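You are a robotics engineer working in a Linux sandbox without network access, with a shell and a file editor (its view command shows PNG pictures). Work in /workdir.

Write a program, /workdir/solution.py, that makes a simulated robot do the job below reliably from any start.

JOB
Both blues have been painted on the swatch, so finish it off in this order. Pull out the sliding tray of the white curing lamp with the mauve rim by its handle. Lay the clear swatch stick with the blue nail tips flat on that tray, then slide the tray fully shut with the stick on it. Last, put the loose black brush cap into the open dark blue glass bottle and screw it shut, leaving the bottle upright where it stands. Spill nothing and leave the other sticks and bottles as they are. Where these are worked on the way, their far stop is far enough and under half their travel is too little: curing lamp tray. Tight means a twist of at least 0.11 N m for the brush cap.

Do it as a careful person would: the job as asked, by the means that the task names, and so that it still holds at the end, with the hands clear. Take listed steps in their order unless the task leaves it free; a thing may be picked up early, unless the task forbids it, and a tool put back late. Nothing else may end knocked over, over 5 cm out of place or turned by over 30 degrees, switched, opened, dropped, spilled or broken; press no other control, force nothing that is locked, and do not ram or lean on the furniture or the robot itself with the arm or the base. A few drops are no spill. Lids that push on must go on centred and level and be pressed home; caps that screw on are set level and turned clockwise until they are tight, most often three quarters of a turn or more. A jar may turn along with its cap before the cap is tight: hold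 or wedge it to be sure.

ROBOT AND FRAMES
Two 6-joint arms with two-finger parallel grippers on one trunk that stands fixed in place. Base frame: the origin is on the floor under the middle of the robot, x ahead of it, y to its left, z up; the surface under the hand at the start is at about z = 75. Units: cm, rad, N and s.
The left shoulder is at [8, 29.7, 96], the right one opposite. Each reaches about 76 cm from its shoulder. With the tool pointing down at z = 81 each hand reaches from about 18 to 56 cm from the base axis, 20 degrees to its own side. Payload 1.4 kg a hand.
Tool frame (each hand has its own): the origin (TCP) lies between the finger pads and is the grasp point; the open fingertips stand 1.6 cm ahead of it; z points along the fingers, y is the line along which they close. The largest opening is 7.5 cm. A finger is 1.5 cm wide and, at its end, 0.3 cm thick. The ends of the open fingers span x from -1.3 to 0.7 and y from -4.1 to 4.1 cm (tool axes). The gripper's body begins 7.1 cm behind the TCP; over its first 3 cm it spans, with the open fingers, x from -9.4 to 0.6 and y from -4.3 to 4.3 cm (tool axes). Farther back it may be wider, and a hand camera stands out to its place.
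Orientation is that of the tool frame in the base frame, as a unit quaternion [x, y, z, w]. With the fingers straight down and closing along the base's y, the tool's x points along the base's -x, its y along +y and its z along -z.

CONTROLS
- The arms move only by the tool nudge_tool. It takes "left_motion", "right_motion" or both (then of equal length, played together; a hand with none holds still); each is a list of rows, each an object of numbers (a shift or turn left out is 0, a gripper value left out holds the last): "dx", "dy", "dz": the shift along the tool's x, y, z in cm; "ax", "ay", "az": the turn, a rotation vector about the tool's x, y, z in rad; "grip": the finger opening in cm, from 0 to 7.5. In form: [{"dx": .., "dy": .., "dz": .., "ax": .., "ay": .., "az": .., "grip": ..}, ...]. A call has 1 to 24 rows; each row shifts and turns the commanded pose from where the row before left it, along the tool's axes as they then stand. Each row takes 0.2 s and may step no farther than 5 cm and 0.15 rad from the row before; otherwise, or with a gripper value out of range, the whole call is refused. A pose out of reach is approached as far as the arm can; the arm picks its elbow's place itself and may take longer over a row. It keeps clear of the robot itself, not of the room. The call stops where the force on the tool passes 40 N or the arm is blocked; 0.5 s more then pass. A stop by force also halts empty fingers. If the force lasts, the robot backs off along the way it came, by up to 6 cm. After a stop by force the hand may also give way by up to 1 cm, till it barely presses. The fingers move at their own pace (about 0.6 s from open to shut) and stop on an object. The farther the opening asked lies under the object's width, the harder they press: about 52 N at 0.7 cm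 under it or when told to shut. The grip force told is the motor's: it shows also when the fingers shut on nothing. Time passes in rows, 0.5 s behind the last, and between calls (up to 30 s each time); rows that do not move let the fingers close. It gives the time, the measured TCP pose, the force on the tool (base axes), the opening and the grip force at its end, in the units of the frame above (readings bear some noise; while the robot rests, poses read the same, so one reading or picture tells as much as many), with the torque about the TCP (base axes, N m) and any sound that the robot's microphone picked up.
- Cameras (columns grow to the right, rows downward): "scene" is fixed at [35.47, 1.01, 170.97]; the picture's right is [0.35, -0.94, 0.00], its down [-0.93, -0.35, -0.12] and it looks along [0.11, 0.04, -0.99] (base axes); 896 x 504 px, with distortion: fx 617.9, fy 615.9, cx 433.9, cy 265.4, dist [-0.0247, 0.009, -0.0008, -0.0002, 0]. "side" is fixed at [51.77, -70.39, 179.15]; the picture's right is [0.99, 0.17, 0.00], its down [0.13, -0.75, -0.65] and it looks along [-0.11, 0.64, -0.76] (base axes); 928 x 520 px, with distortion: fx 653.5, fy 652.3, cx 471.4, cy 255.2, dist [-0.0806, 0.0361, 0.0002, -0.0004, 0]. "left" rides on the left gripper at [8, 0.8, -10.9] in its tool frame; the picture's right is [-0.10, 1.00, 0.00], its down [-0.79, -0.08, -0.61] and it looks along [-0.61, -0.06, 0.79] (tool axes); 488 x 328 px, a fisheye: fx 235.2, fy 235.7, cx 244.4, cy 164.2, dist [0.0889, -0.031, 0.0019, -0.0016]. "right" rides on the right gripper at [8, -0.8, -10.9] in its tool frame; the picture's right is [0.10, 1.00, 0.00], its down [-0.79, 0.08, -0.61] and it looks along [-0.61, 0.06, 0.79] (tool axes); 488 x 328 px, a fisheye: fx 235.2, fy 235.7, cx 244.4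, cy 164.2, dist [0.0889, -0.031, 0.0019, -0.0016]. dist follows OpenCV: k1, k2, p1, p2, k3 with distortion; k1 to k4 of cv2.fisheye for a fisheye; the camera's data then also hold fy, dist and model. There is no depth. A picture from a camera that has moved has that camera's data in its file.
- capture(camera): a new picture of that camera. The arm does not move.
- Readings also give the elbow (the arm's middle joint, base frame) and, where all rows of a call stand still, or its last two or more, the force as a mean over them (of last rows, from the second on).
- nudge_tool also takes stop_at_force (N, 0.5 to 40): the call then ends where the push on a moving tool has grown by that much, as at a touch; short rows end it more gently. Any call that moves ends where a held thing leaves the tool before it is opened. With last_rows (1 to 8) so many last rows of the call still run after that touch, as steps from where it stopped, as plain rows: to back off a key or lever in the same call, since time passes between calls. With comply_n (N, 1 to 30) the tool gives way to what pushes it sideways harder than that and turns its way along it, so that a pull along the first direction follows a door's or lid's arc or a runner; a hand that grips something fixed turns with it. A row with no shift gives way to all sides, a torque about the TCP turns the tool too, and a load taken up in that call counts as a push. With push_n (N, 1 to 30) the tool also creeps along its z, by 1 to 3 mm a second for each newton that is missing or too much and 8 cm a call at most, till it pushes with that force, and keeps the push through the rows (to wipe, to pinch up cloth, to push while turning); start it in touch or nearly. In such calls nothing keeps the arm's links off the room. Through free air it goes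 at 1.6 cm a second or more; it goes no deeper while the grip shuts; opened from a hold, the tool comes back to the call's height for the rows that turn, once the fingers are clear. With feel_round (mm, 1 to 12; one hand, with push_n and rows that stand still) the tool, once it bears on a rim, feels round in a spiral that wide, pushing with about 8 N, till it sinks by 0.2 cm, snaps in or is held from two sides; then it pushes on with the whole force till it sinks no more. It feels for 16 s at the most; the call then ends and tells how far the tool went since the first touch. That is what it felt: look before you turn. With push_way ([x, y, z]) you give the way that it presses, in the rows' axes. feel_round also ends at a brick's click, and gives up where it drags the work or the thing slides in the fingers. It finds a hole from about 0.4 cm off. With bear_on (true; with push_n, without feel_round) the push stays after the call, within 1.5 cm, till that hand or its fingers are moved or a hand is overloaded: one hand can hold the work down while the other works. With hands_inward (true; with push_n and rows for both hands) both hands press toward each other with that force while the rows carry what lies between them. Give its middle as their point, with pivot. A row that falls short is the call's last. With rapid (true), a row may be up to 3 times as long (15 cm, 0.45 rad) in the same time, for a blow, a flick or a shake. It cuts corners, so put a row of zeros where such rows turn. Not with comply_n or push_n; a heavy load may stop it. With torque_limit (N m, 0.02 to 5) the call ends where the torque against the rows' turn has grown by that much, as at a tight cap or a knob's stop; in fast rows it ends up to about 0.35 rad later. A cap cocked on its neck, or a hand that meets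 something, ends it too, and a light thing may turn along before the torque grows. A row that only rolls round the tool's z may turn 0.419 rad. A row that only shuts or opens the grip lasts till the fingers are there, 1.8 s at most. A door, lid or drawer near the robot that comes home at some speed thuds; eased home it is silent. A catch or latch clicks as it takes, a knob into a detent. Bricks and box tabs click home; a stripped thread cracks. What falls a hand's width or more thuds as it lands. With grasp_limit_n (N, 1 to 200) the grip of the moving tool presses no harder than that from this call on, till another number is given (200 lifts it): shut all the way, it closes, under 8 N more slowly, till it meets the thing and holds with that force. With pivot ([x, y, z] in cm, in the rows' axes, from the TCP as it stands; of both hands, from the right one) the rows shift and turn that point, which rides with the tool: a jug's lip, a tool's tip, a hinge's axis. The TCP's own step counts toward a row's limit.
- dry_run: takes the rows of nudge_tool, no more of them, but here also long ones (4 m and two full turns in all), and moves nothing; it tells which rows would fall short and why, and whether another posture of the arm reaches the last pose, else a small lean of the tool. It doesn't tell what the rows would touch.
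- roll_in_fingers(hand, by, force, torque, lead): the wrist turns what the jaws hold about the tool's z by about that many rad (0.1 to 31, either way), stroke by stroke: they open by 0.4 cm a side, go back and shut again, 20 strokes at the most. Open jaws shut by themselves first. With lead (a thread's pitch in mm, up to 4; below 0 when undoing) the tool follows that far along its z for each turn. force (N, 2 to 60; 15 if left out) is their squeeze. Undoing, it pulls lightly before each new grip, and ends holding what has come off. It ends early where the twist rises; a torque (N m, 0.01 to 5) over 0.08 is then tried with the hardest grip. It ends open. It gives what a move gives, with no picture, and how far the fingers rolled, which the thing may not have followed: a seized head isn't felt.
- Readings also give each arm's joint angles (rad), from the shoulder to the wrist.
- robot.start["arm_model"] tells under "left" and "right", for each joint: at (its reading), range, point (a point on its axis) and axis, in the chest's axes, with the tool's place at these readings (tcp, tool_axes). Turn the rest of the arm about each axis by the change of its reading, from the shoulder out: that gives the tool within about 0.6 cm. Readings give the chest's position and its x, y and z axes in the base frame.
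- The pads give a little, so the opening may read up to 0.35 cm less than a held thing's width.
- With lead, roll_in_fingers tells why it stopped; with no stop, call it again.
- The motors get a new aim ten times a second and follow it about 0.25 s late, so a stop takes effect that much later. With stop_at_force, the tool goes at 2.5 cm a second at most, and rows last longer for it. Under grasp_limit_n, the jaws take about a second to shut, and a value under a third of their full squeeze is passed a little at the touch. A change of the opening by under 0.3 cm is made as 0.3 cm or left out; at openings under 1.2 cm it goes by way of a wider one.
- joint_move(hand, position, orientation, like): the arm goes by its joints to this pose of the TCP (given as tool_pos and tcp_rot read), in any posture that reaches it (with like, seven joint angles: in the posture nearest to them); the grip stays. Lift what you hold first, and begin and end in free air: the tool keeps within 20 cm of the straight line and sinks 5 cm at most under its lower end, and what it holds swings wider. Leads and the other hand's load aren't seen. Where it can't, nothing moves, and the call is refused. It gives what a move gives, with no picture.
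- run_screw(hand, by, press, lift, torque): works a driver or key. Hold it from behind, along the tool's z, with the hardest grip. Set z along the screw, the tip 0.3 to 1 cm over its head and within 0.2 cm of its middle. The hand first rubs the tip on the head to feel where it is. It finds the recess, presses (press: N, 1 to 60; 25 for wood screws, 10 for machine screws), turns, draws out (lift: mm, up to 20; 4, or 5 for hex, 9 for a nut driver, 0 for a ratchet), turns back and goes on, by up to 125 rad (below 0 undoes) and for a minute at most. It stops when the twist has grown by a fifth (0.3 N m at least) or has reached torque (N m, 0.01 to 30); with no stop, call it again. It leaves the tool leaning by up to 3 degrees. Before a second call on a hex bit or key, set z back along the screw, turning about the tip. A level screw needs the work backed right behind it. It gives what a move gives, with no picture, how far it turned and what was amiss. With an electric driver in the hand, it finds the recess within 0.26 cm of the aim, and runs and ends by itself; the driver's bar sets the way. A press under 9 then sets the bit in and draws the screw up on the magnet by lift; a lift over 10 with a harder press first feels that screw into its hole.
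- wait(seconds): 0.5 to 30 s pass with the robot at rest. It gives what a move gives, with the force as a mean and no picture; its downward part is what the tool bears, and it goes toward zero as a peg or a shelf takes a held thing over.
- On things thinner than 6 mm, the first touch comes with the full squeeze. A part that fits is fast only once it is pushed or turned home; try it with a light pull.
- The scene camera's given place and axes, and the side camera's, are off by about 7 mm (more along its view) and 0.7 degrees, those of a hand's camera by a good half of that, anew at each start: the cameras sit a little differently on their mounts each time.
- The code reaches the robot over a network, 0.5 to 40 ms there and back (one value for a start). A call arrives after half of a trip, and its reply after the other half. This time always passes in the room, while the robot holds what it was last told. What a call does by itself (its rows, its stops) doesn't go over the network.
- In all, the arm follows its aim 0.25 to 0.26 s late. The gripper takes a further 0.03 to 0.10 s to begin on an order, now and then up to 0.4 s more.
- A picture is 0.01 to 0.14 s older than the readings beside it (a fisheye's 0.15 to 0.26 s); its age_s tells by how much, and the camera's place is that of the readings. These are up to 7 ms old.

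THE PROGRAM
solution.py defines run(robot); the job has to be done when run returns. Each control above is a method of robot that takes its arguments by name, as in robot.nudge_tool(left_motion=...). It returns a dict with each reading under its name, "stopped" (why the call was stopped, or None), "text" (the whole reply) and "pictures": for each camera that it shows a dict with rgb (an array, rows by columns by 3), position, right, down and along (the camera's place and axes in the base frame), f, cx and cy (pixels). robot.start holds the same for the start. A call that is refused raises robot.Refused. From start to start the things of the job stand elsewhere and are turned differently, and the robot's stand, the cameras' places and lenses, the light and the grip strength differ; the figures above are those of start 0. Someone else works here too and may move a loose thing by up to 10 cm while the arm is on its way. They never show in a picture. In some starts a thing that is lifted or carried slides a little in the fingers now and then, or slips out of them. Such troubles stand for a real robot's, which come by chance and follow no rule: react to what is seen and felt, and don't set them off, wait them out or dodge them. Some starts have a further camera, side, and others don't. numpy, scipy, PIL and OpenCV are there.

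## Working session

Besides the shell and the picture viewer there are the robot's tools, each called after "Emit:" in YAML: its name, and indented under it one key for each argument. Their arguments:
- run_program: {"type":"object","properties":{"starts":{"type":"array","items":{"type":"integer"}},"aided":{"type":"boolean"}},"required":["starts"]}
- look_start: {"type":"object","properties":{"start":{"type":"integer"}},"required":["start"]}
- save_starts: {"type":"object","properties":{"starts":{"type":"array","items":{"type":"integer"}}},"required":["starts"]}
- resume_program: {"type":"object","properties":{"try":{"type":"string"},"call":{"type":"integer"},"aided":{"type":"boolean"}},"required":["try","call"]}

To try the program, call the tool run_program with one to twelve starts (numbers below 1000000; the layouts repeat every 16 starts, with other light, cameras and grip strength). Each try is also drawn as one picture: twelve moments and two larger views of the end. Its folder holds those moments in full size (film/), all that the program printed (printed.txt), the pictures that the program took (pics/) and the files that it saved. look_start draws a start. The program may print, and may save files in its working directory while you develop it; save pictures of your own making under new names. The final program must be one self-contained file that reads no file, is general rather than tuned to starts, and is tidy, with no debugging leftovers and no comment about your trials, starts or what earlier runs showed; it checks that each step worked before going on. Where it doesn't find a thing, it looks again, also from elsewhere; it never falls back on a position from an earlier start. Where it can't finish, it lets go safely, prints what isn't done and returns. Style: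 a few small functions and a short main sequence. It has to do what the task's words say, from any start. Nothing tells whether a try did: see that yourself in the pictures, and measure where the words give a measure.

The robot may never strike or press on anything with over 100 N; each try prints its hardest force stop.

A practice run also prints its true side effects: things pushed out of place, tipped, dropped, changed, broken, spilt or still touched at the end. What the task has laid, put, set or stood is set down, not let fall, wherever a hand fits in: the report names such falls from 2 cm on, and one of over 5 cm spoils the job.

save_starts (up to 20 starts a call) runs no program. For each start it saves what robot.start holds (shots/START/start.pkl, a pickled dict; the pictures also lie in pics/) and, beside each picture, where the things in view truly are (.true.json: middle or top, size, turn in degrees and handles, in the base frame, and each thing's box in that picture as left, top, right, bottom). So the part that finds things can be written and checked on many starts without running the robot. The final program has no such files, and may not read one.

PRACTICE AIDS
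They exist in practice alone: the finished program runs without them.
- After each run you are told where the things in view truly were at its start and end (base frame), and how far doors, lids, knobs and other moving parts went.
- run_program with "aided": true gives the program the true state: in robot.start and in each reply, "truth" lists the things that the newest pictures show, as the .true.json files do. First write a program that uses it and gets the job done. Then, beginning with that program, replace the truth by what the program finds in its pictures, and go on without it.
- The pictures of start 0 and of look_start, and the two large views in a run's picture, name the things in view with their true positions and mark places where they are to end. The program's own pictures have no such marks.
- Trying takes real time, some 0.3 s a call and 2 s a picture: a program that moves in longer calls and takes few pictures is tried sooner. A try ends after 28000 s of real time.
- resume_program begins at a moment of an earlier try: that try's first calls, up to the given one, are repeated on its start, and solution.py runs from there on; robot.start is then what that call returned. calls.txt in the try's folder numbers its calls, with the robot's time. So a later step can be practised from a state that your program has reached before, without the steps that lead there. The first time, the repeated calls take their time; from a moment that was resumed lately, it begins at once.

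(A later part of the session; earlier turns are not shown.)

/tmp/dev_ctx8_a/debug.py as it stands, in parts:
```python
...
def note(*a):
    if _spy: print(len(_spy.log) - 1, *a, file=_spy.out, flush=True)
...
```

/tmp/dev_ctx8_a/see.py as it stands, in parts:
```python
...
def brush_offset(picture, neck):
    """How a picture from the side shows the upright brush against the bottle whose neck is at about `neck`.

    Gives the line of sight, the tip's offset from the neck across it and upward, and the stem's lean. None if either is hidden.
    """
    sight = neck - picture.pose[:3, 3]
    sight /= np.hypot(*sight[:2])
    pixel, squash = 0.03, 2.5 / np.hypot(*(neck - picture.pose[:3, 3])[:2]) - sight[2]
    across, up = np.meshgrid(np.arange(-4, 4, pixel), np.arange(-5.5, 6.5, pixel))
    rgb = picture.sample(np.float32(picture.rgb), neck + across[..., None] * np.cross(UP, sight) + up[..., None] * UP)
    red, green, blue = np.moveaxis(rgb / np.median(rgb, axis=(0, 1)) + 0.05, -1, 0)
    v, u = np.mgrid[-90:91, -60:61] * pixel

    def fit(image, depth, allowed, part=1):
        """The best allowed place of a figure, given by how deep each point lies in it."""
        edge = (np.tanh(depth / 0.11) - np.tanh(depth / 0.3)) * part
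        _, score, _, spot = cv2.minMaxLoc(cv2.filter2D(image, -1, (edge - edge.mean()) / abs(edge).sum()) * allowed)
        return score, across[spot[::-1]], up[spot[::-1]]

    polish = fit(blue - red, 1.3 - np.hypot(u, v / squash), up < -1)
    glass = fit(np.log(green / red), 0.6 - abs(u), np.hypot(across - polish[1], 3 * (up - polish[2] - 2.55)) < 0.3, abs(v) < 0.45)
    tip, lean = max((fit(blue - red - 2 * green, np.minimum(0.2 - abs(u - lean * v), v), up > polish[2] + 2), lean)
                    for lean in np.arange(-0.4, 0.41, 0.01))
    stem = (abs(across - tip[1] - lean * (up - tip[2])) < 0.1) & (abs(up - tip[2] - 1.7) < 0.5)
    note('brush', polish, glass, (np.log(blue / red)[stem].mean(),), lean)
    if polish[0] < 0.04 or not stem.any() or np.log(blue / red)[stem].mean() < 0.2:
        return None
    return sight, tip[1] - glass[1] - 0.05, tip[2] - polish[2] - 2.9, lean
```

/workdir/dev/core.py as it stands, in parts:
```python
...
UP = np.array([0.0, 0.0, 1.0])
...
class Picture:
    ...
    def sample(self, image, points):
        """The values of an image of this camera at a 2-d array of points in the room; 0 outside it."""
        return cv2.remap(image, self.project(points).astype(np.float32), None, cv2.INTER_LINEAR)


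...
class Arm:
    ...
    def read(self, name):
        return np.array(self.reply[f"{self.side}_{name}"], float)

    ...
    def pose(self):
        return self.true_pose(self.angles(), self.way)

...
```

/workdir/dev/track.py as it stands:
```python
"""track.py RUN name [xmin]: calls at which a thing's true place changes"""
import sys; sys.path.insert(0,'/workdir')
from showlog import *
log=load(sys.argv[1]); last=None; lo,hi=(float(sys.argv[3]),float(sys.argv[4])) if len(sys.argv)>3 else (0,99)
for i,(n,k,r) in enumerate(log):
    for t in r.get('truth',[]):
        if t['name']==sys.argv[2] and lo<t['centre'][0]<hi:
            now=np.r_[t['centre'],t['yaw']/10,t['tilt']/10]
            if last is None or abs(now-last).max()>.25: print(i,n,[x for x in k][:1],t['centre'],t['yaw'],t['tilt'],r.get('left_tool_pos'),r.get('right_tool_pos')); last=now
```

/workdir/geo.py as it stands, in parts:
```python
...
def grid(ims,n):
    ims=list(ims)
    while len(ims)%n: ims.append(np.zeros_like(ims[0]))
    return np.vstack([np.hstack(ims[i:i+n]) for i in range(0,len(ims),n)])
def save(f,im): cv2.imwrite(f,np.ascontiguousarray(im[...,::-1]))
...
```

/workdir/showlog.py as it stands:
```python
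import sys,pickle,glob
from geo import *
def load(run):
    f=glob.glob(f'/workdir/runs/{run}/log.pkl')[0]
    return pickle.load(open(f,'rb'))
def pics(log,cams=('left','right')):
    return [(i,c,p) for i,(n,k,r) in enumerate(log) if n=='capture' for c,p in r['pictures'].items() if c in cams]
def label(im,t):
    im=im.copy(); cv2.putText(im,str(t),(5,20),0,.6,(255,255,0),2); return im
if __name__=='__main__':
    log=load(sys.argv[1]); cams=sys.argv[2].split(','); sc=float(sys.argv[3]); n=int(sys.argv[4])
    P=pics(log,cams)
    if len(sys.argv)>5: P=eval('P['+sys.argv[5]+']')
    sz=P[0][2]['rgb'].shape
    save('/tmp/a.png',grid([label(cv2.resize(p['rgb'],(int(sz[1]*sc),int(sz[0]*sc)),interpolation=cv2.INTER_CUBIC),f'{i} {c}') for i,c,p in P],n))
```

```bash
cd /workdir && cat dev/neck.py dev/neck2.py; python3 - <<'P'
from showlog import *
log=load('037_start111')
print([t for t in log[470][2]['truth'] if t['name'] in('brush cap','blue polish bottle')][:4])
P
```

```text
import sys; sys.path.insert(0,'/workdir')
from ov import *
import glob,os,re,pickle
mod=module('core','calib','see'); UP=mod.UP
def collect():
    D=[]
    for run in sorted(glob.glob('/workdir/runs/02[4-9]_*')+glob.glob('/workdir/runs/0[3-9]*_*')):
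        run=os.path.basename(run)
        if not os.path.exists(f'/workdir/runs/{run}/log.pkl'): continue
        L=load(run); txt=open(f'/workdir/runs/{run}/notes.txt').read()
        mm=re.search(r'find bottle \(.*?\[([^\]]*)\]',txt)
        if not mm: continue
        neck=np.array([float(x) for x in mm.group(1).replace(',',' ').split()][:3])+5.2*UP
        for i,(n,k,r) in enumerate(L):
            if n=='capture' and 'left' in r['pictures'] and 'pose' in r.get('kept',{}):
                T=r.get('truth',[]); c=[t for t in T if t['name']=='brush cap' and t['centre'][2]>83]; b=[t for t in T if t['name']=='blue polish bottle']
                if c and b:
                    p=pic(L,i); D.append((run,i,r['pictures']['left'],p.pose,neck,c[0],b[0]))
    pickle.dump(D,open('/tmp/neck.pkl','wb'))
if __name__=='__main__': collect()
D=[]
for run,i,d,pose,neck,c,b in pickle.load(open('/tmp/neck.pkl','rb')):
    p=mod.Picture(d); p.pose=pose
    s=neck-pose[:3,3]
    if -s[2]/np.hypot(*s[:2])>.6: D.append((run,i,p,neck,c,b))
def plane(p,neck,pixel=.03):
    sight=neck-p.pose[:3,3]; sight/=np.hypot(*sight[:2])
    across,up=np.meshgrid(np.arange(-2.5,2.5,pixel),np.arange(-5,4,pixel))
    return p.sample(np.float32(p.rgb),neck+across[...,None]*np.cross(UP,sight)+up[...,None]*UP)
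if __name__=='__main__':
    print(len(D),sorted({d[0] for d in D}))
    ims=[]; seen={}
    for run,i,p,neck,c,b in D:
        seen[run]=seen.get(run,0)+1
        if seen[run]>2 or run[:3] in('025','026','027'): continue
        rgb=plane(p,neck)[::-1]; g=np.median(rgb,axis=(0,1)); l=np.log((rgb+5)/(g+5))
        gr=np.uint8(np.clip(128+1000*(l[...,1]-l[...,0]),0,255))
        ims.append(np.hstack([np.uint8(np.clip(rgb*140/g,0,255)),np.dstack([gr]*3)]))
    save('/tmp/a.png',grid(ims,4))
from dev.neck import *
import time
K=[]; mod.note=lambda *a:K.append(a); E=[]; t=time.time()
for run,i,p,neck,c,b in D:
    r=mod.brush_offset(p,neck)
    if r is None: print(run,i,'none',K[-1]); continue
    sight,u,v,lean=r; ac=np.cross(UP,sight); off=(np.array(c['centre'])-b['centre'])
    hz=c['foot_top_z'][0]-80.2-off[:2]@sight[:2]*sight[2]
    E.append((u+3.5*lean-off@ac,u-off@ac,v-hz,np.degrees(lean),c['tilt'],K[-1][1][0],K[-1][2][0]*10,K[-1][3][0],K[-1][2][1]-K[-1][1][1]))
    if len(sys.argv)>1: print(run[:3],run[9:],i,'%4.0f'%np.degrees(np.arctan2(sight[1],sight[0])),np.array(E[-1]))
E=np.array(E); print(E.mean(0)); print(E.std(0)); print(E.min(0)); print(E.max(0),(time.time()-t)/len(D))
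[{'name': 'blue polish bottle', 'centre': [42.3, -20.3, 77.6], 'size': [3.3, 3.3, 5.2], 'yaw': -97.0, 'tilt': 0, 'foot_top_z': [75.0, 80.2]}, {'name': 'brush cap', 'centre': [42.3, -20.6, 84.2], 'size': [1.9, 1.9, 7.0], 'yaw': 179.0, 'tilt': 1, 'foot_top_z': [80.7, 87.7]}, {'name': 'brush cap', 'centre': [52.8, -27.4, 76.0], 'size': [1.9, 1.9, 7.0], 'yaw': -47.0, 'tilt': 91, 'foot_top_z': [74.8, 77.3]}, {'name': 'brush cap', 'centre': [63.1, -34.6, 79.3], 'size': [1.9, 1.9, 7.0], 'yaw': -117.0, 'tilt': 0, 'foot_top_z': [75.8, 82.8]}]
```

```bash
cd /workdir && sed -i "s/r'find bottle \\\\(\.\*?/r'find bottle \\\\(.*?/" dev/neck.py && time PYTHONPATH=/workdir python3 dev/neck.py && time PYTHONPATH=/workdir python3 dev/neck2.py | tail -30
```

```text
Traceback (most recent call last):
  File "/workdir/dev/neck.py", line 2, in <module>
    from ov import *
  File "/workdir/ov.py", line 1, in <module>
    from showlog import *
  File "/workdir/showlog.py", line 2, in <module>
    from geo import *
  File "/workdir/geo.py", line 1, in <module>
    import numpy as np,cv2
ModuleNotFoundError: No module named 'cv2'

real	0m0.083s
user	0m0.121s
sys	0m0.016s
```

```bash
cd /workdir && echo $PYTHONPATH; export PYTHONPATH=$PYTHONPATH:/workdir; time python3 dev/neck.py && time python3 dev/neck2.py | tail -30
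```

```text
182 ['024_start0', '024_start2', '024_start21', '024_start28', '024_start3', '024_start6', '027_start0', '027_start21', '028_start16', '028_start21', '029_start16', '029_start21', '030_start16', '030_start21', '031_start16', '032_start37', '032_start40', '036_start100', '036_start102', '036_start103', '036_start105', '036_start107', '036_start37', '037_start102', '037_start104', '037_start106', '037_start109', '037_start111', '037_start112', '037_start113', '037_start114']
024_start28 103 none ('brush', (0.14265424013137817, np.float64(-0.160000000000025), np.float64(-2.619999999999976)), (0.014704374596476555, np.float64(0.019999999999973817), np.float64(-0.12999999999995548)), (np.float32(-0.21232054),), np.float64(3.3306690738754696e-16))
036_start102 374 none ('brush', (0.13774818181991577, np.float64(0.37999999999997147), np.float64(-3.699999999999985)), (0.013711105100810528, np.float64(0.4099999999999717), np.float64(-1.0599999999999632)), (np.float32(0.0019528156),), np.float64(0.4000000000000007))
037_start111 403 none ('brush', (0.1655554622411728, np.float64(-0.04000000000002579), np.float64(-2.8899999999999784)), (0.01979861408472061, np.float64(-0.010000000000025988), np.float64(-0.42999999999995797)), (np.float32(-0.013042058),), np.float64(0.02000000000000035))
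[ 0.01  0.   -0.04  0.13  1.16  0.14  0.19  0.65  0.04]
[0.06 0.09 0.2  1.19 0.98 0.03 0.02 0.16 0.04]
[-0.23 -0.3  -1.26 -5.16  0.    0.09  0.13  0.26 -0.09]
[0.17 0.3  0.37 6.3  6.   0.22 0.24 1.07 0.24] 0.30443064197079167
real	0m4.161s
user	0m2.335s
sys	0m1.064s

real	0m55.802s
user	0m55.393s
sys	0m0.508s
```

```bash
cd /workdir && cat > dev/neck3.py <<'P'
from dev.neck import *
import time
src=open('/workdir/dev/see.py').read()
V={'base':'blue - red - 2 * green','c8':'blue - red - 2 * np.minimum(green, 0.8)','c6':'blue - red - 2 * np.minimum(green, 0.6)','c45':'blue - red - 2 * np.minimum(green, 0.45)',
'c6b':'2 * (blue - red) - 2 * np.minimum(green, 0.6)','log':'-np.log(np.minimum(red, 0.8))','log2':'np.log(blue / red) - np.log(np.minimum(red, 0.7))','r5':'-np.minimum(red, 0.5)','r6':'-np.minimum(red, 0.65)'}
for name in sys.argv[1:]:
    exec(src.replace(V['base'],V[name]).replace('np.arange(-0.4, 0.41, 0.01)','np.arange(-0.2, 0.21, 0.01)'),mod.__dict__)
    K=[]; mod.note=lambda *a:K.append(a); E=[]; none=0; bad=[]
    for run,i,p,neck,c,b in D:
        r=mod.brush_offset(p,neck)
        if r is None: none+=1; continue
        sight,u,v,lean=r; ac=np.cross(UP,sight); off=(np.array(c['centre'])-b['centre'])
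        hz=c['foot_top_z'][0]-80.2-off[:2]@sight[:2]*sight[2]
        E.append((u+3.5*lean-off@ac,u-off@ac,v-hz,np.degrees(lean),max(abs(np.degrees(lean))-c['tilt']-.5,0)))
        if abs(E[-1][2])>.45 or E[-1][4]>1.5: bad.append(f'{run[2:3]}_{run[9:]}:{i}')
    E=np.array(E); print(name,none,'mean',E.mean(0),'sd',E.std(0),'min',E.min(0),'max',E.max(0),bad,flush=True)
P
(python3 dev/neck3.py base c8 c6 c45 c6b > /tmp/n1.txt &  python3 dev/neck3.py log log2 r5 r6 > /tmp/n2.txt; wait); cat /tmp/n1.txt /tmp/n2.txt
```

```text
base 3 mean [ 0.01  0.   -0.04  0.13  0.11] sd [0.06 0.09 0.2  1.19 0.41] min [-0.23 -0.3  -1.26 -5.16  0.  ] max [0.17 0.3  0.37 6.3  3.8 ] ['7_111:470', '7_111:486', '7_111:507', '7_111:524', '7_111:540', '7_111:661']
c8 16 mean [0.01 0.   0.05 0.19 0.07] sd [0.06 0.07 0.15 0.94 0.19] min [-0.16 -0.2  -0.38 -2.29  0.  ] max [0.17 0.18 0.46 2.29 1.22] ['6_105:336']
c6 32 mean [ 0.02 -0.    0.07  0.41  0.12] sd [0.06 0.08 0.24 1.09 0.42] min [-0.17 -0.2  -1.13 -2.29  0.  ] max [0.2  0.18 0.67 5.73 4.23] ['4_2:125', '8_16:194', '2_37:474', '2_40:777', '6_105:336', '6_37:323', '7_106:380', '7_106:520', '7_111:507', '7_111:540', '7_111:589', '7_112:340']
c45 59 mean [0.03 0.   0.06 0.52 0.28] sd [0.06 0.08 0.33 1.45 0.79] min [-0.13 -0.2  -1.28 -3.44  0.  ] max [0.22 0.16 0.76 6.88 5.38] ['8_16:157', '8_16:194', '8_16:199', '9_16:119', '1_16:114', '2_37:474', '2_37:481', '2_40:783', '6_103:288', '6_105:336', '6_105:347', '6_107:500', '6_37:323', '7_106:380', '7_106:386', '7_111:507', '7_111:540', '7_111:589', '7_113:370', '7_113:386']
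c6b 53 mean [0.03 0.   0.06 0.39 0.14] sd [0.06 0.08 0.28 1.07 0.4 ] min [-0.13 -0.19 -1.22 -2.29  0.  ] max [0.2  0.18 0.7  2.86 2.36] ['4_2:121', '8_16:157', '8_16:194', '2_37:474', '2_40:777', '6_105:336', '6_105:347', '6_37:323', '7_106:380', '7_106:386', '7_106:439', '7_111:540', '7_111:589', '7_113:370']
log 15 mean [0.   0.   0.06 0.01 0.06] sd [0.06 0.07 0.16 0.97 0.17] min [-0.2  -0.2  -0.38 -2.29  0.  ] max [0.14 0.18 0.57 2.29 0.79] ['2_37:474', '6_105:336', '7_104:402']
log2 30 mean [0.01 0.   0.1  0.2  0.08] sd [0.06 0.08 0.23 1.   0.25] min [-0.2  -0.2  -0.66 -2.29  0.  ] max [0.17 0.18 0.71 3.44 1.94] ['8_16:139', '8_16:157', '1_16:114', '2_37:474', '2_40:777', '6_105:336', '6_107:500', '6_37:323', '7_106:380', '7_106:520', '7_111:540', '7_112:319', '7_112:340', '7_113:370']
r5 46 mean [-0.01  0.    0.11 -0.15  0.09] sd [0.06 0.07 0.18 1.07 0.29] min [-0.2  -0.2  -0.26 -2.86  0.  ] max [0.15 0.18 0.73 2.29 1.79] ['2_37:474', '6_105:336', '6_37:323', '7_104:396', '7_111:470', '7_111:507', '7_111:540', '7_113:370']
r6 19 mean [-0.    0.    0.08 -0.02  0.07] sd [0.06 0.08 0.18 0.96 0.2 ] min [-0.2  -0.2  -0.59 -2.29  0.  ] max [0.14 0.18 0.67 2.29 1.22] ['2_37:474', '2_40:777', '6_105:336', '6_37:323', '7_104:402', '7_111:540', '7_112:340']<string>:123: RuntimeWarning: Mean of empty slice.
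numpy/_core/_methods.py:144: RuntimeWarning: invalid value encountered in divide
  ret = ret.dtype.type(ret / rcount)
<string>:123: RuntimeWarning: Mean of empty slice.
numpy/_core/_methods.py:144: RuntimeWarning: invalid value encountered in divide
  ret = ret.dtype.type(ret / rcount)
```

```bash
cd /workdir && sed -i "s/\.replace('np.arange(-0.4/.replace('up > polish[2] + 2)','(abs(up - polish[2] - 4) < 2) \& (abs(across - polish[1]) < 1.5))').replace('np.arange(-0.4/; s/'c6b':/'c9':'blue - red - 2 * np.minimum(green, 0.9)','c1':'blue - red - 2 * np.minimum(green, 1.0)','c6b':/" dev/neck3.py && sed -i "s/if r is None: none+=1; continue/if r is None: none+=1; bad.append(f'N{run[2:3]}_{run[9:]}:{i}'); continue/" dev/neck3.py && (python3 dev/neck3.py base c8 > /tmp/n1.txt &  python3 dev/neck3.py c9 c1 > /tmp/n2.txt; wait); cat /tmp/n1.txt /tmp/n2.txt
```

```text
base 3 mean [ 0.01  0.   -0.04  0.13  0.11] sd [0.06 0.09 0.2  1.19 0.41] min [-0.23 -0.3  -1.26 -5.16  0.  ] max [0.17 0.3  0.37 6.3  3.8 ] ['N4_28:103', 'N6_102:374', 'N7_111:403', '7_111:470', '7_111:486', '7_111:507', '7_111:524', '7_111:540', '7_111:661']
c8 16 mean [0.01 0.   0.05 0.19 0.07] sd [0.06 0.07 0.15 0.94 0.19] min [-0.16 -0.2  -0.38 -2.29  0.  ] max [0.17 0.18 0.46 2.29 1.22] ['N4_28:103', 'N8_16:95', 'N8_16:134', 'N8_16:152', 'N9_16:95', 'N9_16:128', 'N1_16:109', 'N6_102:374', '6_105:336', 'N7_104:417', 'N7_111:403', 'N7_111:409', 'N7_112:334', 'N7_112:354', 'N7_112:360', 'N7_112:374', 'N7_112:380']
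c9 9 mean [0.01 0.   0.   0.17 0.06] sd [0.06 0.07 0.17 0.95 0.16] min [-0.2  -0.21 -0.74 -2.29  0.  ] max [0.14 0.18 0.41 2.29 0.79] ['N4_28:103', 'N8_16:152', '9_16:128', 'N1_16:109', 'N6_102:374', 'N7_111:403', 'N7_111:409', '7_111:470', '7_111:507', '7_111:661', 'N7_112:334', 'N7_112:354', 'N7_112:374']
c1 6 mean [ 0.01 -0.   -0.03  0.14  0.06] sd [0.06 0.08 0.17 0.95 0.17] min [-0.23 -0.21 -0.77 -2.29  0.  ] max [0.14 0.18 0.31 3.44 0.94] ['N4_28:103', 'N6_102:374', 'N7_111:403', 'N7_111:409', '7_111:470', '7_111:507', '7_111:540', '7_111:661', 'N7_112:354', 'N7_112:374']
```

```bash
cd /workdir && cat > dev/neck4.py <<'P'
from dev.neck import *
src=open('/workdir/dev/see.py').read()
exec(src.replace('blue - red - 2 * green','blue - red - 2 * np.minimum(green, 0.8)').replace("note('brush', polish","note('brush', tip, polish"),mod.__dict__)
K=[]; mod.note=lambda *a:K.append(a); ims=[]
want=['4_28:103','8_16:95','8_16:134','9_16:95','1_16:109','6_102:374','7_104:417','7_111:403','7_111:409','7_112:334','7_112:354','7_112:360','7_111:470','6_105:336']
for run,i,p,neck,c,b in D:
    if f'{run[2:3]}_{run[9:]}:{i}' not in want: continue
    mod.brush_offset(p,neck); _,tip,pol,gl,st,lean=K[-1]
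    sight=neck-p.pose[:3,3]; sight/=np.hypot(*sight[:2])
    across,up=np.meshgrid(np.arange(-2.4,2.4,.03),np.arange(-5.5,6.5,.03))
    im=p.sample(p.rgb,neck+across[...,None]*np.cross(UP,sight)+up[...,None]*UP).copy()
    for (s,u,v),col in ((tip,(255,0,0)),(pol,(255,255,0)),(gl,(0,255,0))): cv2.circle(im,(int((u+2.4)/.03),int((v+5.5)/.03)),2,col,-1)
    im=im[::-1].copy(); cv2.putText(im,f'{run[9:]}:{i} {st[0]:.2f}',(2,14),0,.45,(255,255,0),1); ims.append(im)
save('/tmp/a.png',grid(ims,7))
P
python3 dev/neck4.py
```

```text
(no output)
```

View /tmp/a.png

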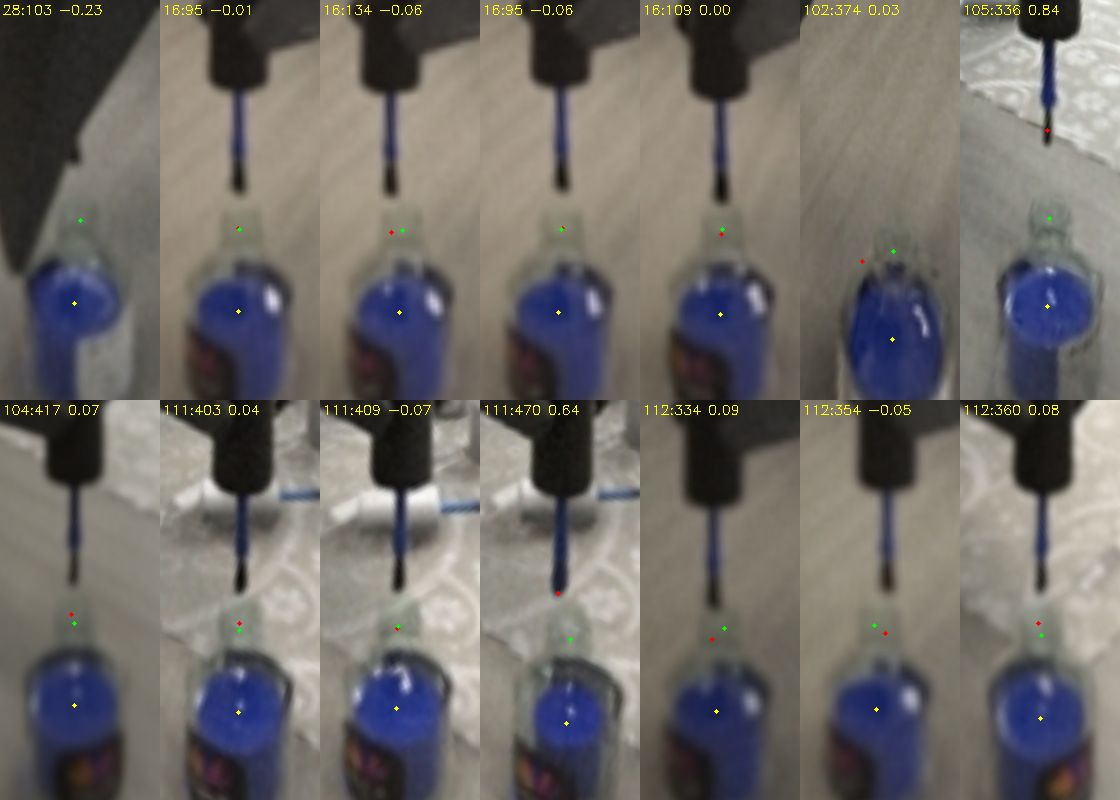

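```bash
cd /workdir && python3 - <<'P'
s=open('dev/neck3.py').read()
s=s.replace("for name in sys.argv[1:]:\n","for arg in sys.argv[1:]:\n    name,L=arg.split(':')\n").replace("< 1.5))')","< 1.5), v < '+L+')')").replace("print(name,","print(arg,")
open('dev/neck3.py','w').write(s)
P
(python3 dev/neck3.py base:2.3 c8:2.3 c8:2.0 > /tmp/n1.txt &  python3 dev/neck3.py c9:2.3 c1:2.3 c1:2.0 > /tmp/n2.txt; wait); cat /tmp/n1.txt /tmp/n2.txt
```

```text
base:2.3 3 mean [0.01 0.   0.03 0.15 0.08] sd [0.06 0.08 0.26 0.97 0.2 ] min [-0.19 -0.22 -0.75 -2.29  0.  ] max [0.18 0.2  0.97 3.44 1.36] ['4_2:93', 'N4_28:103', '7_21:97', '8_21:84', '9_21:84', '0_21:103', '2_37:468', '2_40:777', 'N6_102:374', '6_105:336', '6_105:347', '6_105:388', '6_107:500', '6_37:318', '7_104:402', '7_111:384', 'N7_111:409', '7_111:486', '7_111:524', '7_111:557', '7_114:476']
c8:2.3 6 mean [0.01 0.   0.08 0.24 0.08] sd [0.06 0.07 0.26 0.96 0.22] min [-0.19 -0.22 -0.62 -2.29  0.  ] max [0.17 0.18 1.09 2.29 1.22] ['N4_28:103', '8_16:152', '1_16:109', '2_37:474', '2_37:487', '2_40:777', 'N6_102:374', '6_105:336', '6_105:388', '6_107:500', '6_37:323', '6_37:335', '6_37:366', 'N7_104:402', 'N7_111:409', '7_111:540', '7_112:334', 'N7_112:354', 'N7_112:374', '7_113:370']
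c8:2.0 10 mean [0.01 0.   0.17 0.17 0.09] sd [0.06 0.07 0.39 0.99 0.24] min [-0.19 -0.22 -0.4  -2.29  0.  ] max [0.17 0.18 1.24 2.86 1.36] ['4_28:88', 'N4_28:103', 'N8_16:121', '9_16:87', '9_16:119', '9_16:147', '9_21:128', '9_21:157', '9_21:191', '0_16:108', '2_37:474', 'N2_37:487', '2_40:777', '2_40:788', 'N6_102:374', '6_103:272', '6_105:336', '6_105:347', '6_105:388', '6_107:500', '6_37:323', '6_37:335', '6_37:366', '7_102:412', 'N7_104:402', 'N7_104:417', 'N7_104:450', 'N7_112:354', 'N7_112:360', 'N7_112:380', '7_113:370', '7_113:386', '7_114:456']
c9:2.3 4 mean [0.01 0.   0.03 0.17 0.07] sd [0.06 0.08 0.25 0.93 0.2 ] min [-0.23 -0.21 -0.7  -1.72  0.  ] max [0.18 0.2  1.09 2.86 1.22] ['N4_28:103', '2_37:474', '2_40:777', 'N6_102:374', '6_105:336', '6_105:388', '6_107:500', '6_37:323', '6_37:366', 'N7_104:402', 'N7_111:409', '7_111:524', '7_112:334', '7_112:354', '7_112:374', '7_113:370']
c1:2.3 3 mean [0.01 0.   0.   0.2  0.07] sd [0.07 0.08 0.22 0.94 0.19] min [-0.26 -0.21 -0.69 -1.72  0.  ] max [0.21 0.18 1.06 2.86 0.79] ['N4_28:103', '2_37:474', 'N6_102:374', '6_105:336', '6_105:388', '6_107:500', '6_37:323', 'N7_111:409', '7_111:486', '7_111:524', '7_111:557', '7_113:370']
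c1:2.0 4 mean [0.01 0.   0.05 0.19 0.1 ] sd [0.07 0.08 0.28 1.07 0.25] min [-0.26 -0.21 -0.52 -2.29  0.  ] max [0.21 0.18 1.24 3.44 1.36] ['N4_28:103', '2_37:474', 'N2_37:487', '2_40:777', 'N6_102:374', '6_105:336', '6_105:347', '6_105:388', '6_107:500', '6_37:323', '6_37:335', '6_37:366', 'N7_104:402', '7_111:409', '7_113:370']
```

```bash
cd /workdir && cat > dev/neck5.py <<'P'
from dev.neck import *
src=open('/workdir/dev/see.py').read()
a=src.index("    tip, lean = max("); b_=src.index("    note('brush'")
for arg in sys.argv[1:]:
    clip,L,W=arg.split(':')
    new=f'''    dark = blue - red - 2 * np.minimum(green, {clip})
    line, lean = max((fit(dark, np.minimum(0.2 - abs(u - lean * v), v), up > polish[2] + 2), lean) for lean in np.arange(-0.2, 0.21, 0.01))
    along = abs(across - line[1] - lean * (up - line[2])) < 0.02
    tip = fit(dark, v, along & (abs(up - line[2] - 0.3) < 1.2) & (up > polish[2] + 2.4), (abs(u) < {W}) & (abs(v) < {L}))
    stem = along & (abs(up - tip[2] - 1.7) < 0.5)
'''
    exec(src[:a]+new+src[b_:],mod.__dict__)
    K=[]; mod.note=lambda *a:K.append(a); E=[]; none=0; bad=[]
    for run,i,p,neck,c,b in D:
        r=mod.brush_offset(p,neck)
        if r is None: none+=1; bad.append(f'N{run[2:3]}_{run[9:]}:{i}'); continue
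        sight,u,v,lean=r; ac=np.cross(UP,sight); off=(np.array(c['centre'])-b['centre'])
        hz=c['foot_top_z'][0]-80.2-off[:2]@sight[:2]*sight[2]
        E.append((u+3.5*lean-off@ac,u-off@ac,v-hz,np.degrees(lean),max(abs(np.degrees(lean))-c['tilt']-.5,0)))
        if abs(E[-1][2])>.45 or E[-1][4]>1.5: bad.append(f'{run[2:3]}_{run[9:]}:{i}')
    E=np.array(E); print(arg,none,'mean',E.mean(0),'sd',E.std(0),'min',E.min(0),'max',E.max(0),bad,flush=True)
P
(python3 dev/neck5.py 0.8:0.8:0.15 0.9:0.8:0.15 > /tmp/n1.txt &  python3 dev/neck5.py 1.0:0.8:0.15 0.8:0.5:0.1 > /tmp/n2.txt; wait); cat /tmp/n1.txt /tmp/n2.txt
```

```text
0.8:0.8:0.15 5 mean [0.02 0.   0.13 0.22 0.07] sd [0.06 0.08 0.23 0.96 0.2 ] min [-0.19 -0.22 -0.23 -2.29  0.  ] max [0.24 0.18 1.21 2.29 1.22] ['N4_28:103', 'N2_37:487', '2_40:777', '2_40:788', 'N6_102:374', '6_105:336', '6_105:347', '6_105:388', '6_37:335', 'N7_104:402', 'N7_104:450', '7_111:540']
0.9:0.8:0.15 2 mean [0.01 0.   0.09 0.16 0.06] sd [0.06 0.08 0.19 0.96 0.16] min [-0.23 -0.2  -0.23 -2.29  0.  ] max [0.14 0.18 1.18 2.29 0.79] ['N4_28:103', 'N6_102:374', '6_105:336', '6_105:347', '6_105:388']
1.0:0.8:0.15 2 mean [0.01 0.   0.06 0.14 0.06] sd [0.06 0.08 0.13 0.95 0.16] min [-0.23 -0.19 -0.26 -2.29  0.  ] max [0.17 0.2  0.44 3.44 0.94] ['N4_28:103', 'N6_102:374']
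0.8:0.5:0.1 3 mean [0.02 0.   0.11 0.22 0.07] sd [0.06 0.08 0.17 0.96 0.2 ] min [-0.19 -0.22 -0.23 -2.29  0.  ] max [0.24 0.18 1.11 2.29 1.22] ['N4_28:103', 'N6_102:374', '6_105:347', '6_105:388', 'N7_104:402', '7_111:540']
```

```bash
cd /workdir && for r in 037_start102 037_start104 037_start106 037_start114 036_start105 036_start100; do echo $r; python3 dev/track.py $r "blue swatch stick" | cut -c1-150 | awk 'NR<=14'; done
```

```text
037_start102
0 start [] [35.9, 24.7, 75.2] 13.0 0 [28.06, 17.87, 102.4] [26.79, -4.66, 95.95]
222 nudge_tool ['left_motion'] [35.7, 25.0, 75.2] 12.0 0 [35.16, 24.71, 76.68] [27.53, -41.68, 101.04]
223 nudge_tool ['left_motion'] [36.3, 28.6, 75.2] -73.0 0 [36.07, 29.4, 76.62] [27.53, -41.68, 101.04]
250 nudge_tool ['left_motion'] [36.9, 28.8, 78.4] -72.0 1 [36.6, 29.8, 79.89] [27.52, -41.69, 101.05]
251 nudge_tool ['left_motion'] [54.2, 14.6, 78.2] -49.0 0 [53.59, 15.11, 79.63] [27.51, -41.7, 101.05]
252 nudge_tool ['left_motion'] [54.2, 14.8, 77.9] -49.0 0 [53.55, 15.36, 79.37] [27.52, -41.69, 101.05]
253 nudge_tool ['left_motion'] [54.0, 15.0, 77.5] -48.0 1 [53.45, 15.6, 78.94] [27.51, -41.69, 101.05]
254 nudge_tool ['left_motion'] [54.0, 15.0, 76.9] -48.0 1 [53.4, 15.66, 78.4] [27.51, -41.69, 101.05]
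255 nudge_tool ['left_motion'] [54.1, 15.0, 76.6] -48.0 1 [53.53, 15.6, 78.02] [27.51, -41.69, 101.06]
282 nudge_tool ['left_motion'] [56.4, 12.8, 76.4] -48.0 0 [44.53, 14.51, 77.04] [27.51, -41.69, 101.06]
297 nudge_tool ['left_motion'] [56.7, 12.8, 76.5] -48.0 0 [45.24, 14.51, 76.94] [66.0, 7.84, 85.3]
298 nudge_tool ['left_motion'] [57.2, 12.8, 76.5] -48.0 0 [45.73, 14.56, 76.97] [66.0, 7.84, 85.3]
299 nudge_tool ['left_motion'] [58.2, 12.8, 76.5] -48.0 0 [46.77, 14.61, 76.98] [66.01, 7.85, 85.3]
300 nudge_tool ['left_motion'] [58.7, 12.8, 76.5] -48.0 0 [47.33, 14.62, 76.98] [66.01, 7.85, 85.3]
037_start104
0 start [] [25.8, 4.0, 75.2] -41.0 0 [25.28, 46.98, 101.68] [31.68, -10.49, 95.95]
158 nudge_tool ['left_motion'] [36.3, 23.4, 75.2] -71.0 0 [38.0, 18.66, 76.87] [27.73, -42.92, 100.22]
160 nudge_tool ['left_motion'] [36.4, 23.7, 75.2] -71.0 1 [38.09, 19.02, 76.84] [27.73, -42.92, 100.22]
228 nudge_tool ['left_motion'] [36.9, 23.7, 78.7] -71.0 1 [36.39, 24.69, 79.83] [28.17, -43.09, 100.59]
229 nudge_tool ['left_motion'] [54.2, 9.8, 78.9] -49.0 1 [53.52, 10.53, 79.98] [28.17, -43.09, 100.59]
230 nudge_tool ['left_motion'] [54.0, 9.8, 78.1] -48.0 1 [53.31, 10.5, 79.3] [28.17, -43.09, 100.6]
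231 nudge_tool ['left_motion'] [53.8, 9.7, 77.4] -49.0 0 [53.19, 10.62, 78.55] [28.17, -43.09, 100.6]
232 nudge_tool ['left_motion'] [53.7, 9.7, 76.9] -49.0 0 [53.02, 10.46, 78.07] [28.17, -43.09, 100.6]
234 nudge_tool ['left_motion'] [54.0, 9.6, 76.5] -49.0 0 [53.39, 10.36, 77.59] [28.17, -43.09, 100.6]
276 nudge_tool ['left_motion'] [54.6, 9.6, 76.4] -49.0 1 [45.43, 9.89, 76.76] [61.25, 2.51, 86.54]
277 nudge_tool ['left_motion'] [55.6, 9.6, 76.4] -49.0 1 [46.38, 10.02, 76.73] [61.24, 2.51, 86.54]
278 nudge_tool ['left_motion'] [56.2, 9.6, 76.5] -49.0 0 [47.07, 9.96, 76.92] [61.23, 2.51, 86.51]
279 nudge_tool ['left_motion'] [57.1, 9.6, 76.5] -49.0 0 [47.92, 9.94, 76.91] [61.23, 2.51, 86.51]
280 nudge_tool ['left_motion'] [57.8, 9.5, 76.5] -49.0 0 [48.65, 9.94, 76.92] [61.23, 2.51, 86.51]
037_start106
0 start [] [47.0, 8.5, 75.2] -5.0 0 [31.96, 9.32, 95.99] [29.75, -15.06, 102.41]
65 nudge_tool ['left_motion'] [48.0, 3.0, 75.2] -11.0 0 [46.32, 8.33, 79.28] [27.77, -42.44, 100.32]
66 nudge_tool ['left_motion'] [48.8, -1.3, 75.2] -10.0 0 [46.09, 8.27, 78.77] [27.77, -42.44, 100.32]
104 nudge_tool ['left_motion'] [36.5, 18.0, 75.2] -71.0 1 [36.25, 18.36, 76.82] [27.74, -42.43, 100.29]
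214 nudge_tool ['left_motion'] [37.0, 18.1, 78.6] -70.0 1 [36.7, 18.72, 80.36] [27.78, -42.47, 100.24]
215 nudge_tool ['left_motion'] [57.8, 5.8, 76.4] -46.0 0 [58.77, 5.07, 80.91] [27.77, -42.45, 100.23]
243 nudge_tool ['left_motion'] [59.2, 4.5, 76.5] -48.0 0 [55.64, 8.07, 78.18] [28.25, -42.45, 100.05]
245 nudge_tool ['left_motion'] [59.7, 4.3, 76.5] -48.0 1 [56.12, 7.89, 78.25] [28.25, -42.45, 100.05]
246 nudge_tool ['left_motion'] [60.0, 4.2, 76.5] -48.0 0 [56.42, 7.81, 78.28] [28.26, -42.45, 100.06]
287 nudge_tool ['left_motion'] [60.6, 4.2, 76.4] -48.0 1 [50.4, 4.1, 77.0] [65.98, -2.82, 86.06]
288 nudge_tool ['left_motion'] [61.4, 4.2, 76.4] -48.0 1 [51.27, 4.12, 76.93] [65.99, -2.82, 86.07]
289 nudge_tool ['left_motion'] [62.0, 4.2, 76.4] -49.0 1 [51.94, 4.19, 77.01] [65.99, -2.82, 86.06]
290 nudge_tool ['left_motion'] [62.9, 4.2, 76.4] -49.0 0 [52.85, 4.25, 77.22] [65.97, -2.83, 86.03]
291 nudge_tool ['left_motion'] [63.6, 4.2, 76.5] -49.0 0 [53.52, 4.28, 77.25] [65.97, -2.82, 86.03]
037_start114
0 start [] [32.1, 6.1, 75.2] -165.0 0 [25.92, 46.73, 95.82] [31.46, -11.14, 98.53]
224 nudge_tool ['left_motion'] [31.8, 6.5, 75.2] -164.0 0 [32.13, 7.42, 76.63] [27.51, -41.08, 101.04]
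225 nudge_tool ['left_motion'] [34.3, 16.6, 75.2] 148.0 0 [34.73, 17.2, 76.85] [27.52, -41.06, 101.04]
246 nudge_tool ['left_motion'] [40.3, 20.1, 75.2] 148.0 0 [34.39, 17.39, 78.16] [28.18, -41.18, 100.11]
247 nudge_tool ['left_motion'] [41.5, 20.9, 75.2] 148.0 0 [34.5, 17.47, 78.09] [28.18, -41.18, 100.11]
256 nudge_tool ['left_motion'] [41.6, 21.0, 75.2] 144.0 0 [35.94, 24.05, 76.25] [28.17, -41.17, 100.1]
257 nudge_tool ['left_motion'] [42.3, 21.1, 75.2] 137.0 0 [36.19, 24.32, 76.27] [28.17, -41.18, 100.1]
309 nudge_tool ['left_motion'] [42.8, 21.1, 79.0] 137.0 1 [42.7, 21.64, 79.47] [28.14, -41.2, 100.09]
310 nudge_tool ['left_motion'] [56.0, 10.5, 78.8] 131.0 1 [56.02, 11.01, 79.38] [28.14, -41.2, 100.09]
311 nudge_tool ['left_motion'] [55.6, 10.1, 78.0] 130.0 0 [55.66, 10.77, 78.62] [28.14, -41.2, 100.09]
312 nudge_tool ['left_motion'] [55.5, 10.3, 77.6] 130.0 1 [55.55, 10.86, 78.2] [28.14, -41.2, 100.09]
313 nudge_tool ['left_motion'] [55.5, 10.3, 77.1] 130.0 1 [55.56, 10.87, 77.73] [28.14, -41.2, 100.09]
314 nudge_tool ['left_motion'] [55.5, 10.3, 76.7] 130.0 1 [55.59, 10.87, 77.34] [28.14, -41.2, 100.09]
316 nudge_tool ['left_motion'] [56.0, 10.1, 76.5] 130.0 0 [56.08, 10.74, 77.01] [28.14, -41.2, 100.09]
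036_start105
0 start [] [23.9, 11.5, 75.2] 34.0 0 [30.19, 14.24, 98.66] [26.42, -7.5, 99.29]
153 nudge_tool ['left_motion'] [36.5, 23.1, 75.2] 109.0 1 [35.21, 26.74, 76.41] [28.07, -44.1, 100.35]
154 nudge_tool ['left_motion'] [36.9, 23.3, 75.2] 109.0 2 [35.5, 26.91, 76.41] [28.07, -44.1, 100.35]
177 nudge_tool ['left_motion'] [37.3, 23.4, 75.2] 110.0 1 [37.0, 23.92, 76.5] [28.04, -44.09, 100.37]
178 nudge_tool ['left_motion'] [37.5, 23.4, 78.2] 110.0 1 [37.21, 23.88, 79.53] [28.03, -44.1, 100.37]
179 nudge_tool ['left_motion'] [53.7, 9.6, 78.5] 132.0 1 [53.27, 9.84, 79.98] [28.03, -44.1, 100.37]
180 nudge_tool ['left_motion'] [53.6, 9.6, 77.9] 132.0 0 [53.25, 9.96, 79.31] [28.03, -44.1, 100.37]
181 nudge_tool ['left_motion'] [53.9, 9.5, 77.7] 132.0 1 [53.52, 9.95, 79.11] [28.03, -44.1, 100.37]
182 nudge_tool ['left_motion'] [53.4, 9.7, 76.7] 132.0 1 [53.05, 10.07, 78.16] [28.03, -44.09, 100.37]
183 nudge_tool ['left_motion'] [53.9, 9.4, 76.5] 132.0 1 [53.55, 9.85, 77.85] [28.03, -44.09, 100.37]
223 nudge_tool ['left_motion'] [54.6, 9.4, 76.5] 132.0 0 [45.26, 9.24, 77.09] [59.61, 2.7, 87.41]
224 nudge_tool ['left_motion'] [55.1, 9.4, 76.5] 132.0 0 [45.79, 9.34, 77.12] [59.61, 2.7, 87.41]
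225 nudge_tool ['left_motion'] [55.9, 9.4, 76.5] 132.0 0 [46.61, 9.32, 77.08] [59.61, 2.7, 87.41]
226 nudge_tool ['left_motion'] [56.5, 9.4, 76.5] 132.0 0 [47.26, 9.28, 77.1] [59.61, 2.7, 87.41]
036_start100
0 start [] [34.0, 10.5, 75.2] 149.0 0 [30.89, 12.42, 98.98] [30.28, -13.77, 98.53]
201 nudge_tool ['left_motion'] [36.5, 23.4, 75.2] 110.0 1 [36.39, 23.41, 76.69] [27.25, -41.09, 100.96]
218 nudge_tool ['left_motion'] [30.7, 24.3, 75.2] 108.0 0 [35.77, 24.21, 78.37] [27.18, -41.13, 100.96]
249 nudge_tool ['left_motion'] [31.0, 24.4, 78.3] 108.0 1 [30.76, 25.06, 80.05] [27.16, -41.14, 100.98]
250 nudge_tool ['left_motion'] [55.5, 11.3, 78.5] 127.0 0 [54.93, 11.46, 80.4] [27.16, -41.14, 100.98]
251 nudge_tool ['left_motion'] [58.5, 9.7, 78.6] 129.0 0 [57.97, 9.79, 80.55] [27.16, -41.15, 100.98]
252 nudge_tool ['left_motion'] [58.5, 9.7, 77.9] 129.0 0 [58.11, 10.08, 79.86] [27.16, -41.14, 100.98]
253 nudge_tool ['left_motion'] [58.4, 9.7, 77.4] 129.0 0 [58.04, 10.04, 79.36] [27.16, -41.14, 100.98]
254 nudge_tool ['left_motion'] [58.6, 9.7, 77.1] 129.0 0 [58.17, 10.04, 79.0] [27.16, -41.15, 100.99]
255 nudge_tool ['left_motion'] [59.1, 9.5, 76.5] 129.0 1 [58.62, 9.89, 78.38] [27.16, -41.14, 100.99]
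295 nudge_tool ['left_motion'] [59.6, 9.5, 76.5] 129.0 0 [49.78, 9.18, 77.62] [66.48, 2.1, 84.81]
296 nudge_tool ['left_motion'] [60.3, 9.5, 76.5] 129.0 0 [50.46, 9.17, 77.61] [66.48, 2.1, 84.81]
297 nudge_tool ['left_motion'] [61.2, 9.5, 76.5] 129.0 0 [51.31, 9.18, 77.62] [66.48, 2.1, 84.81]
298 nudge_tool ['left_motion'] [61.8, 9.5, 76.5] 129.0 0 [52.01, 9.18, 77.61] [66.48, 2.11, 84.81]
```

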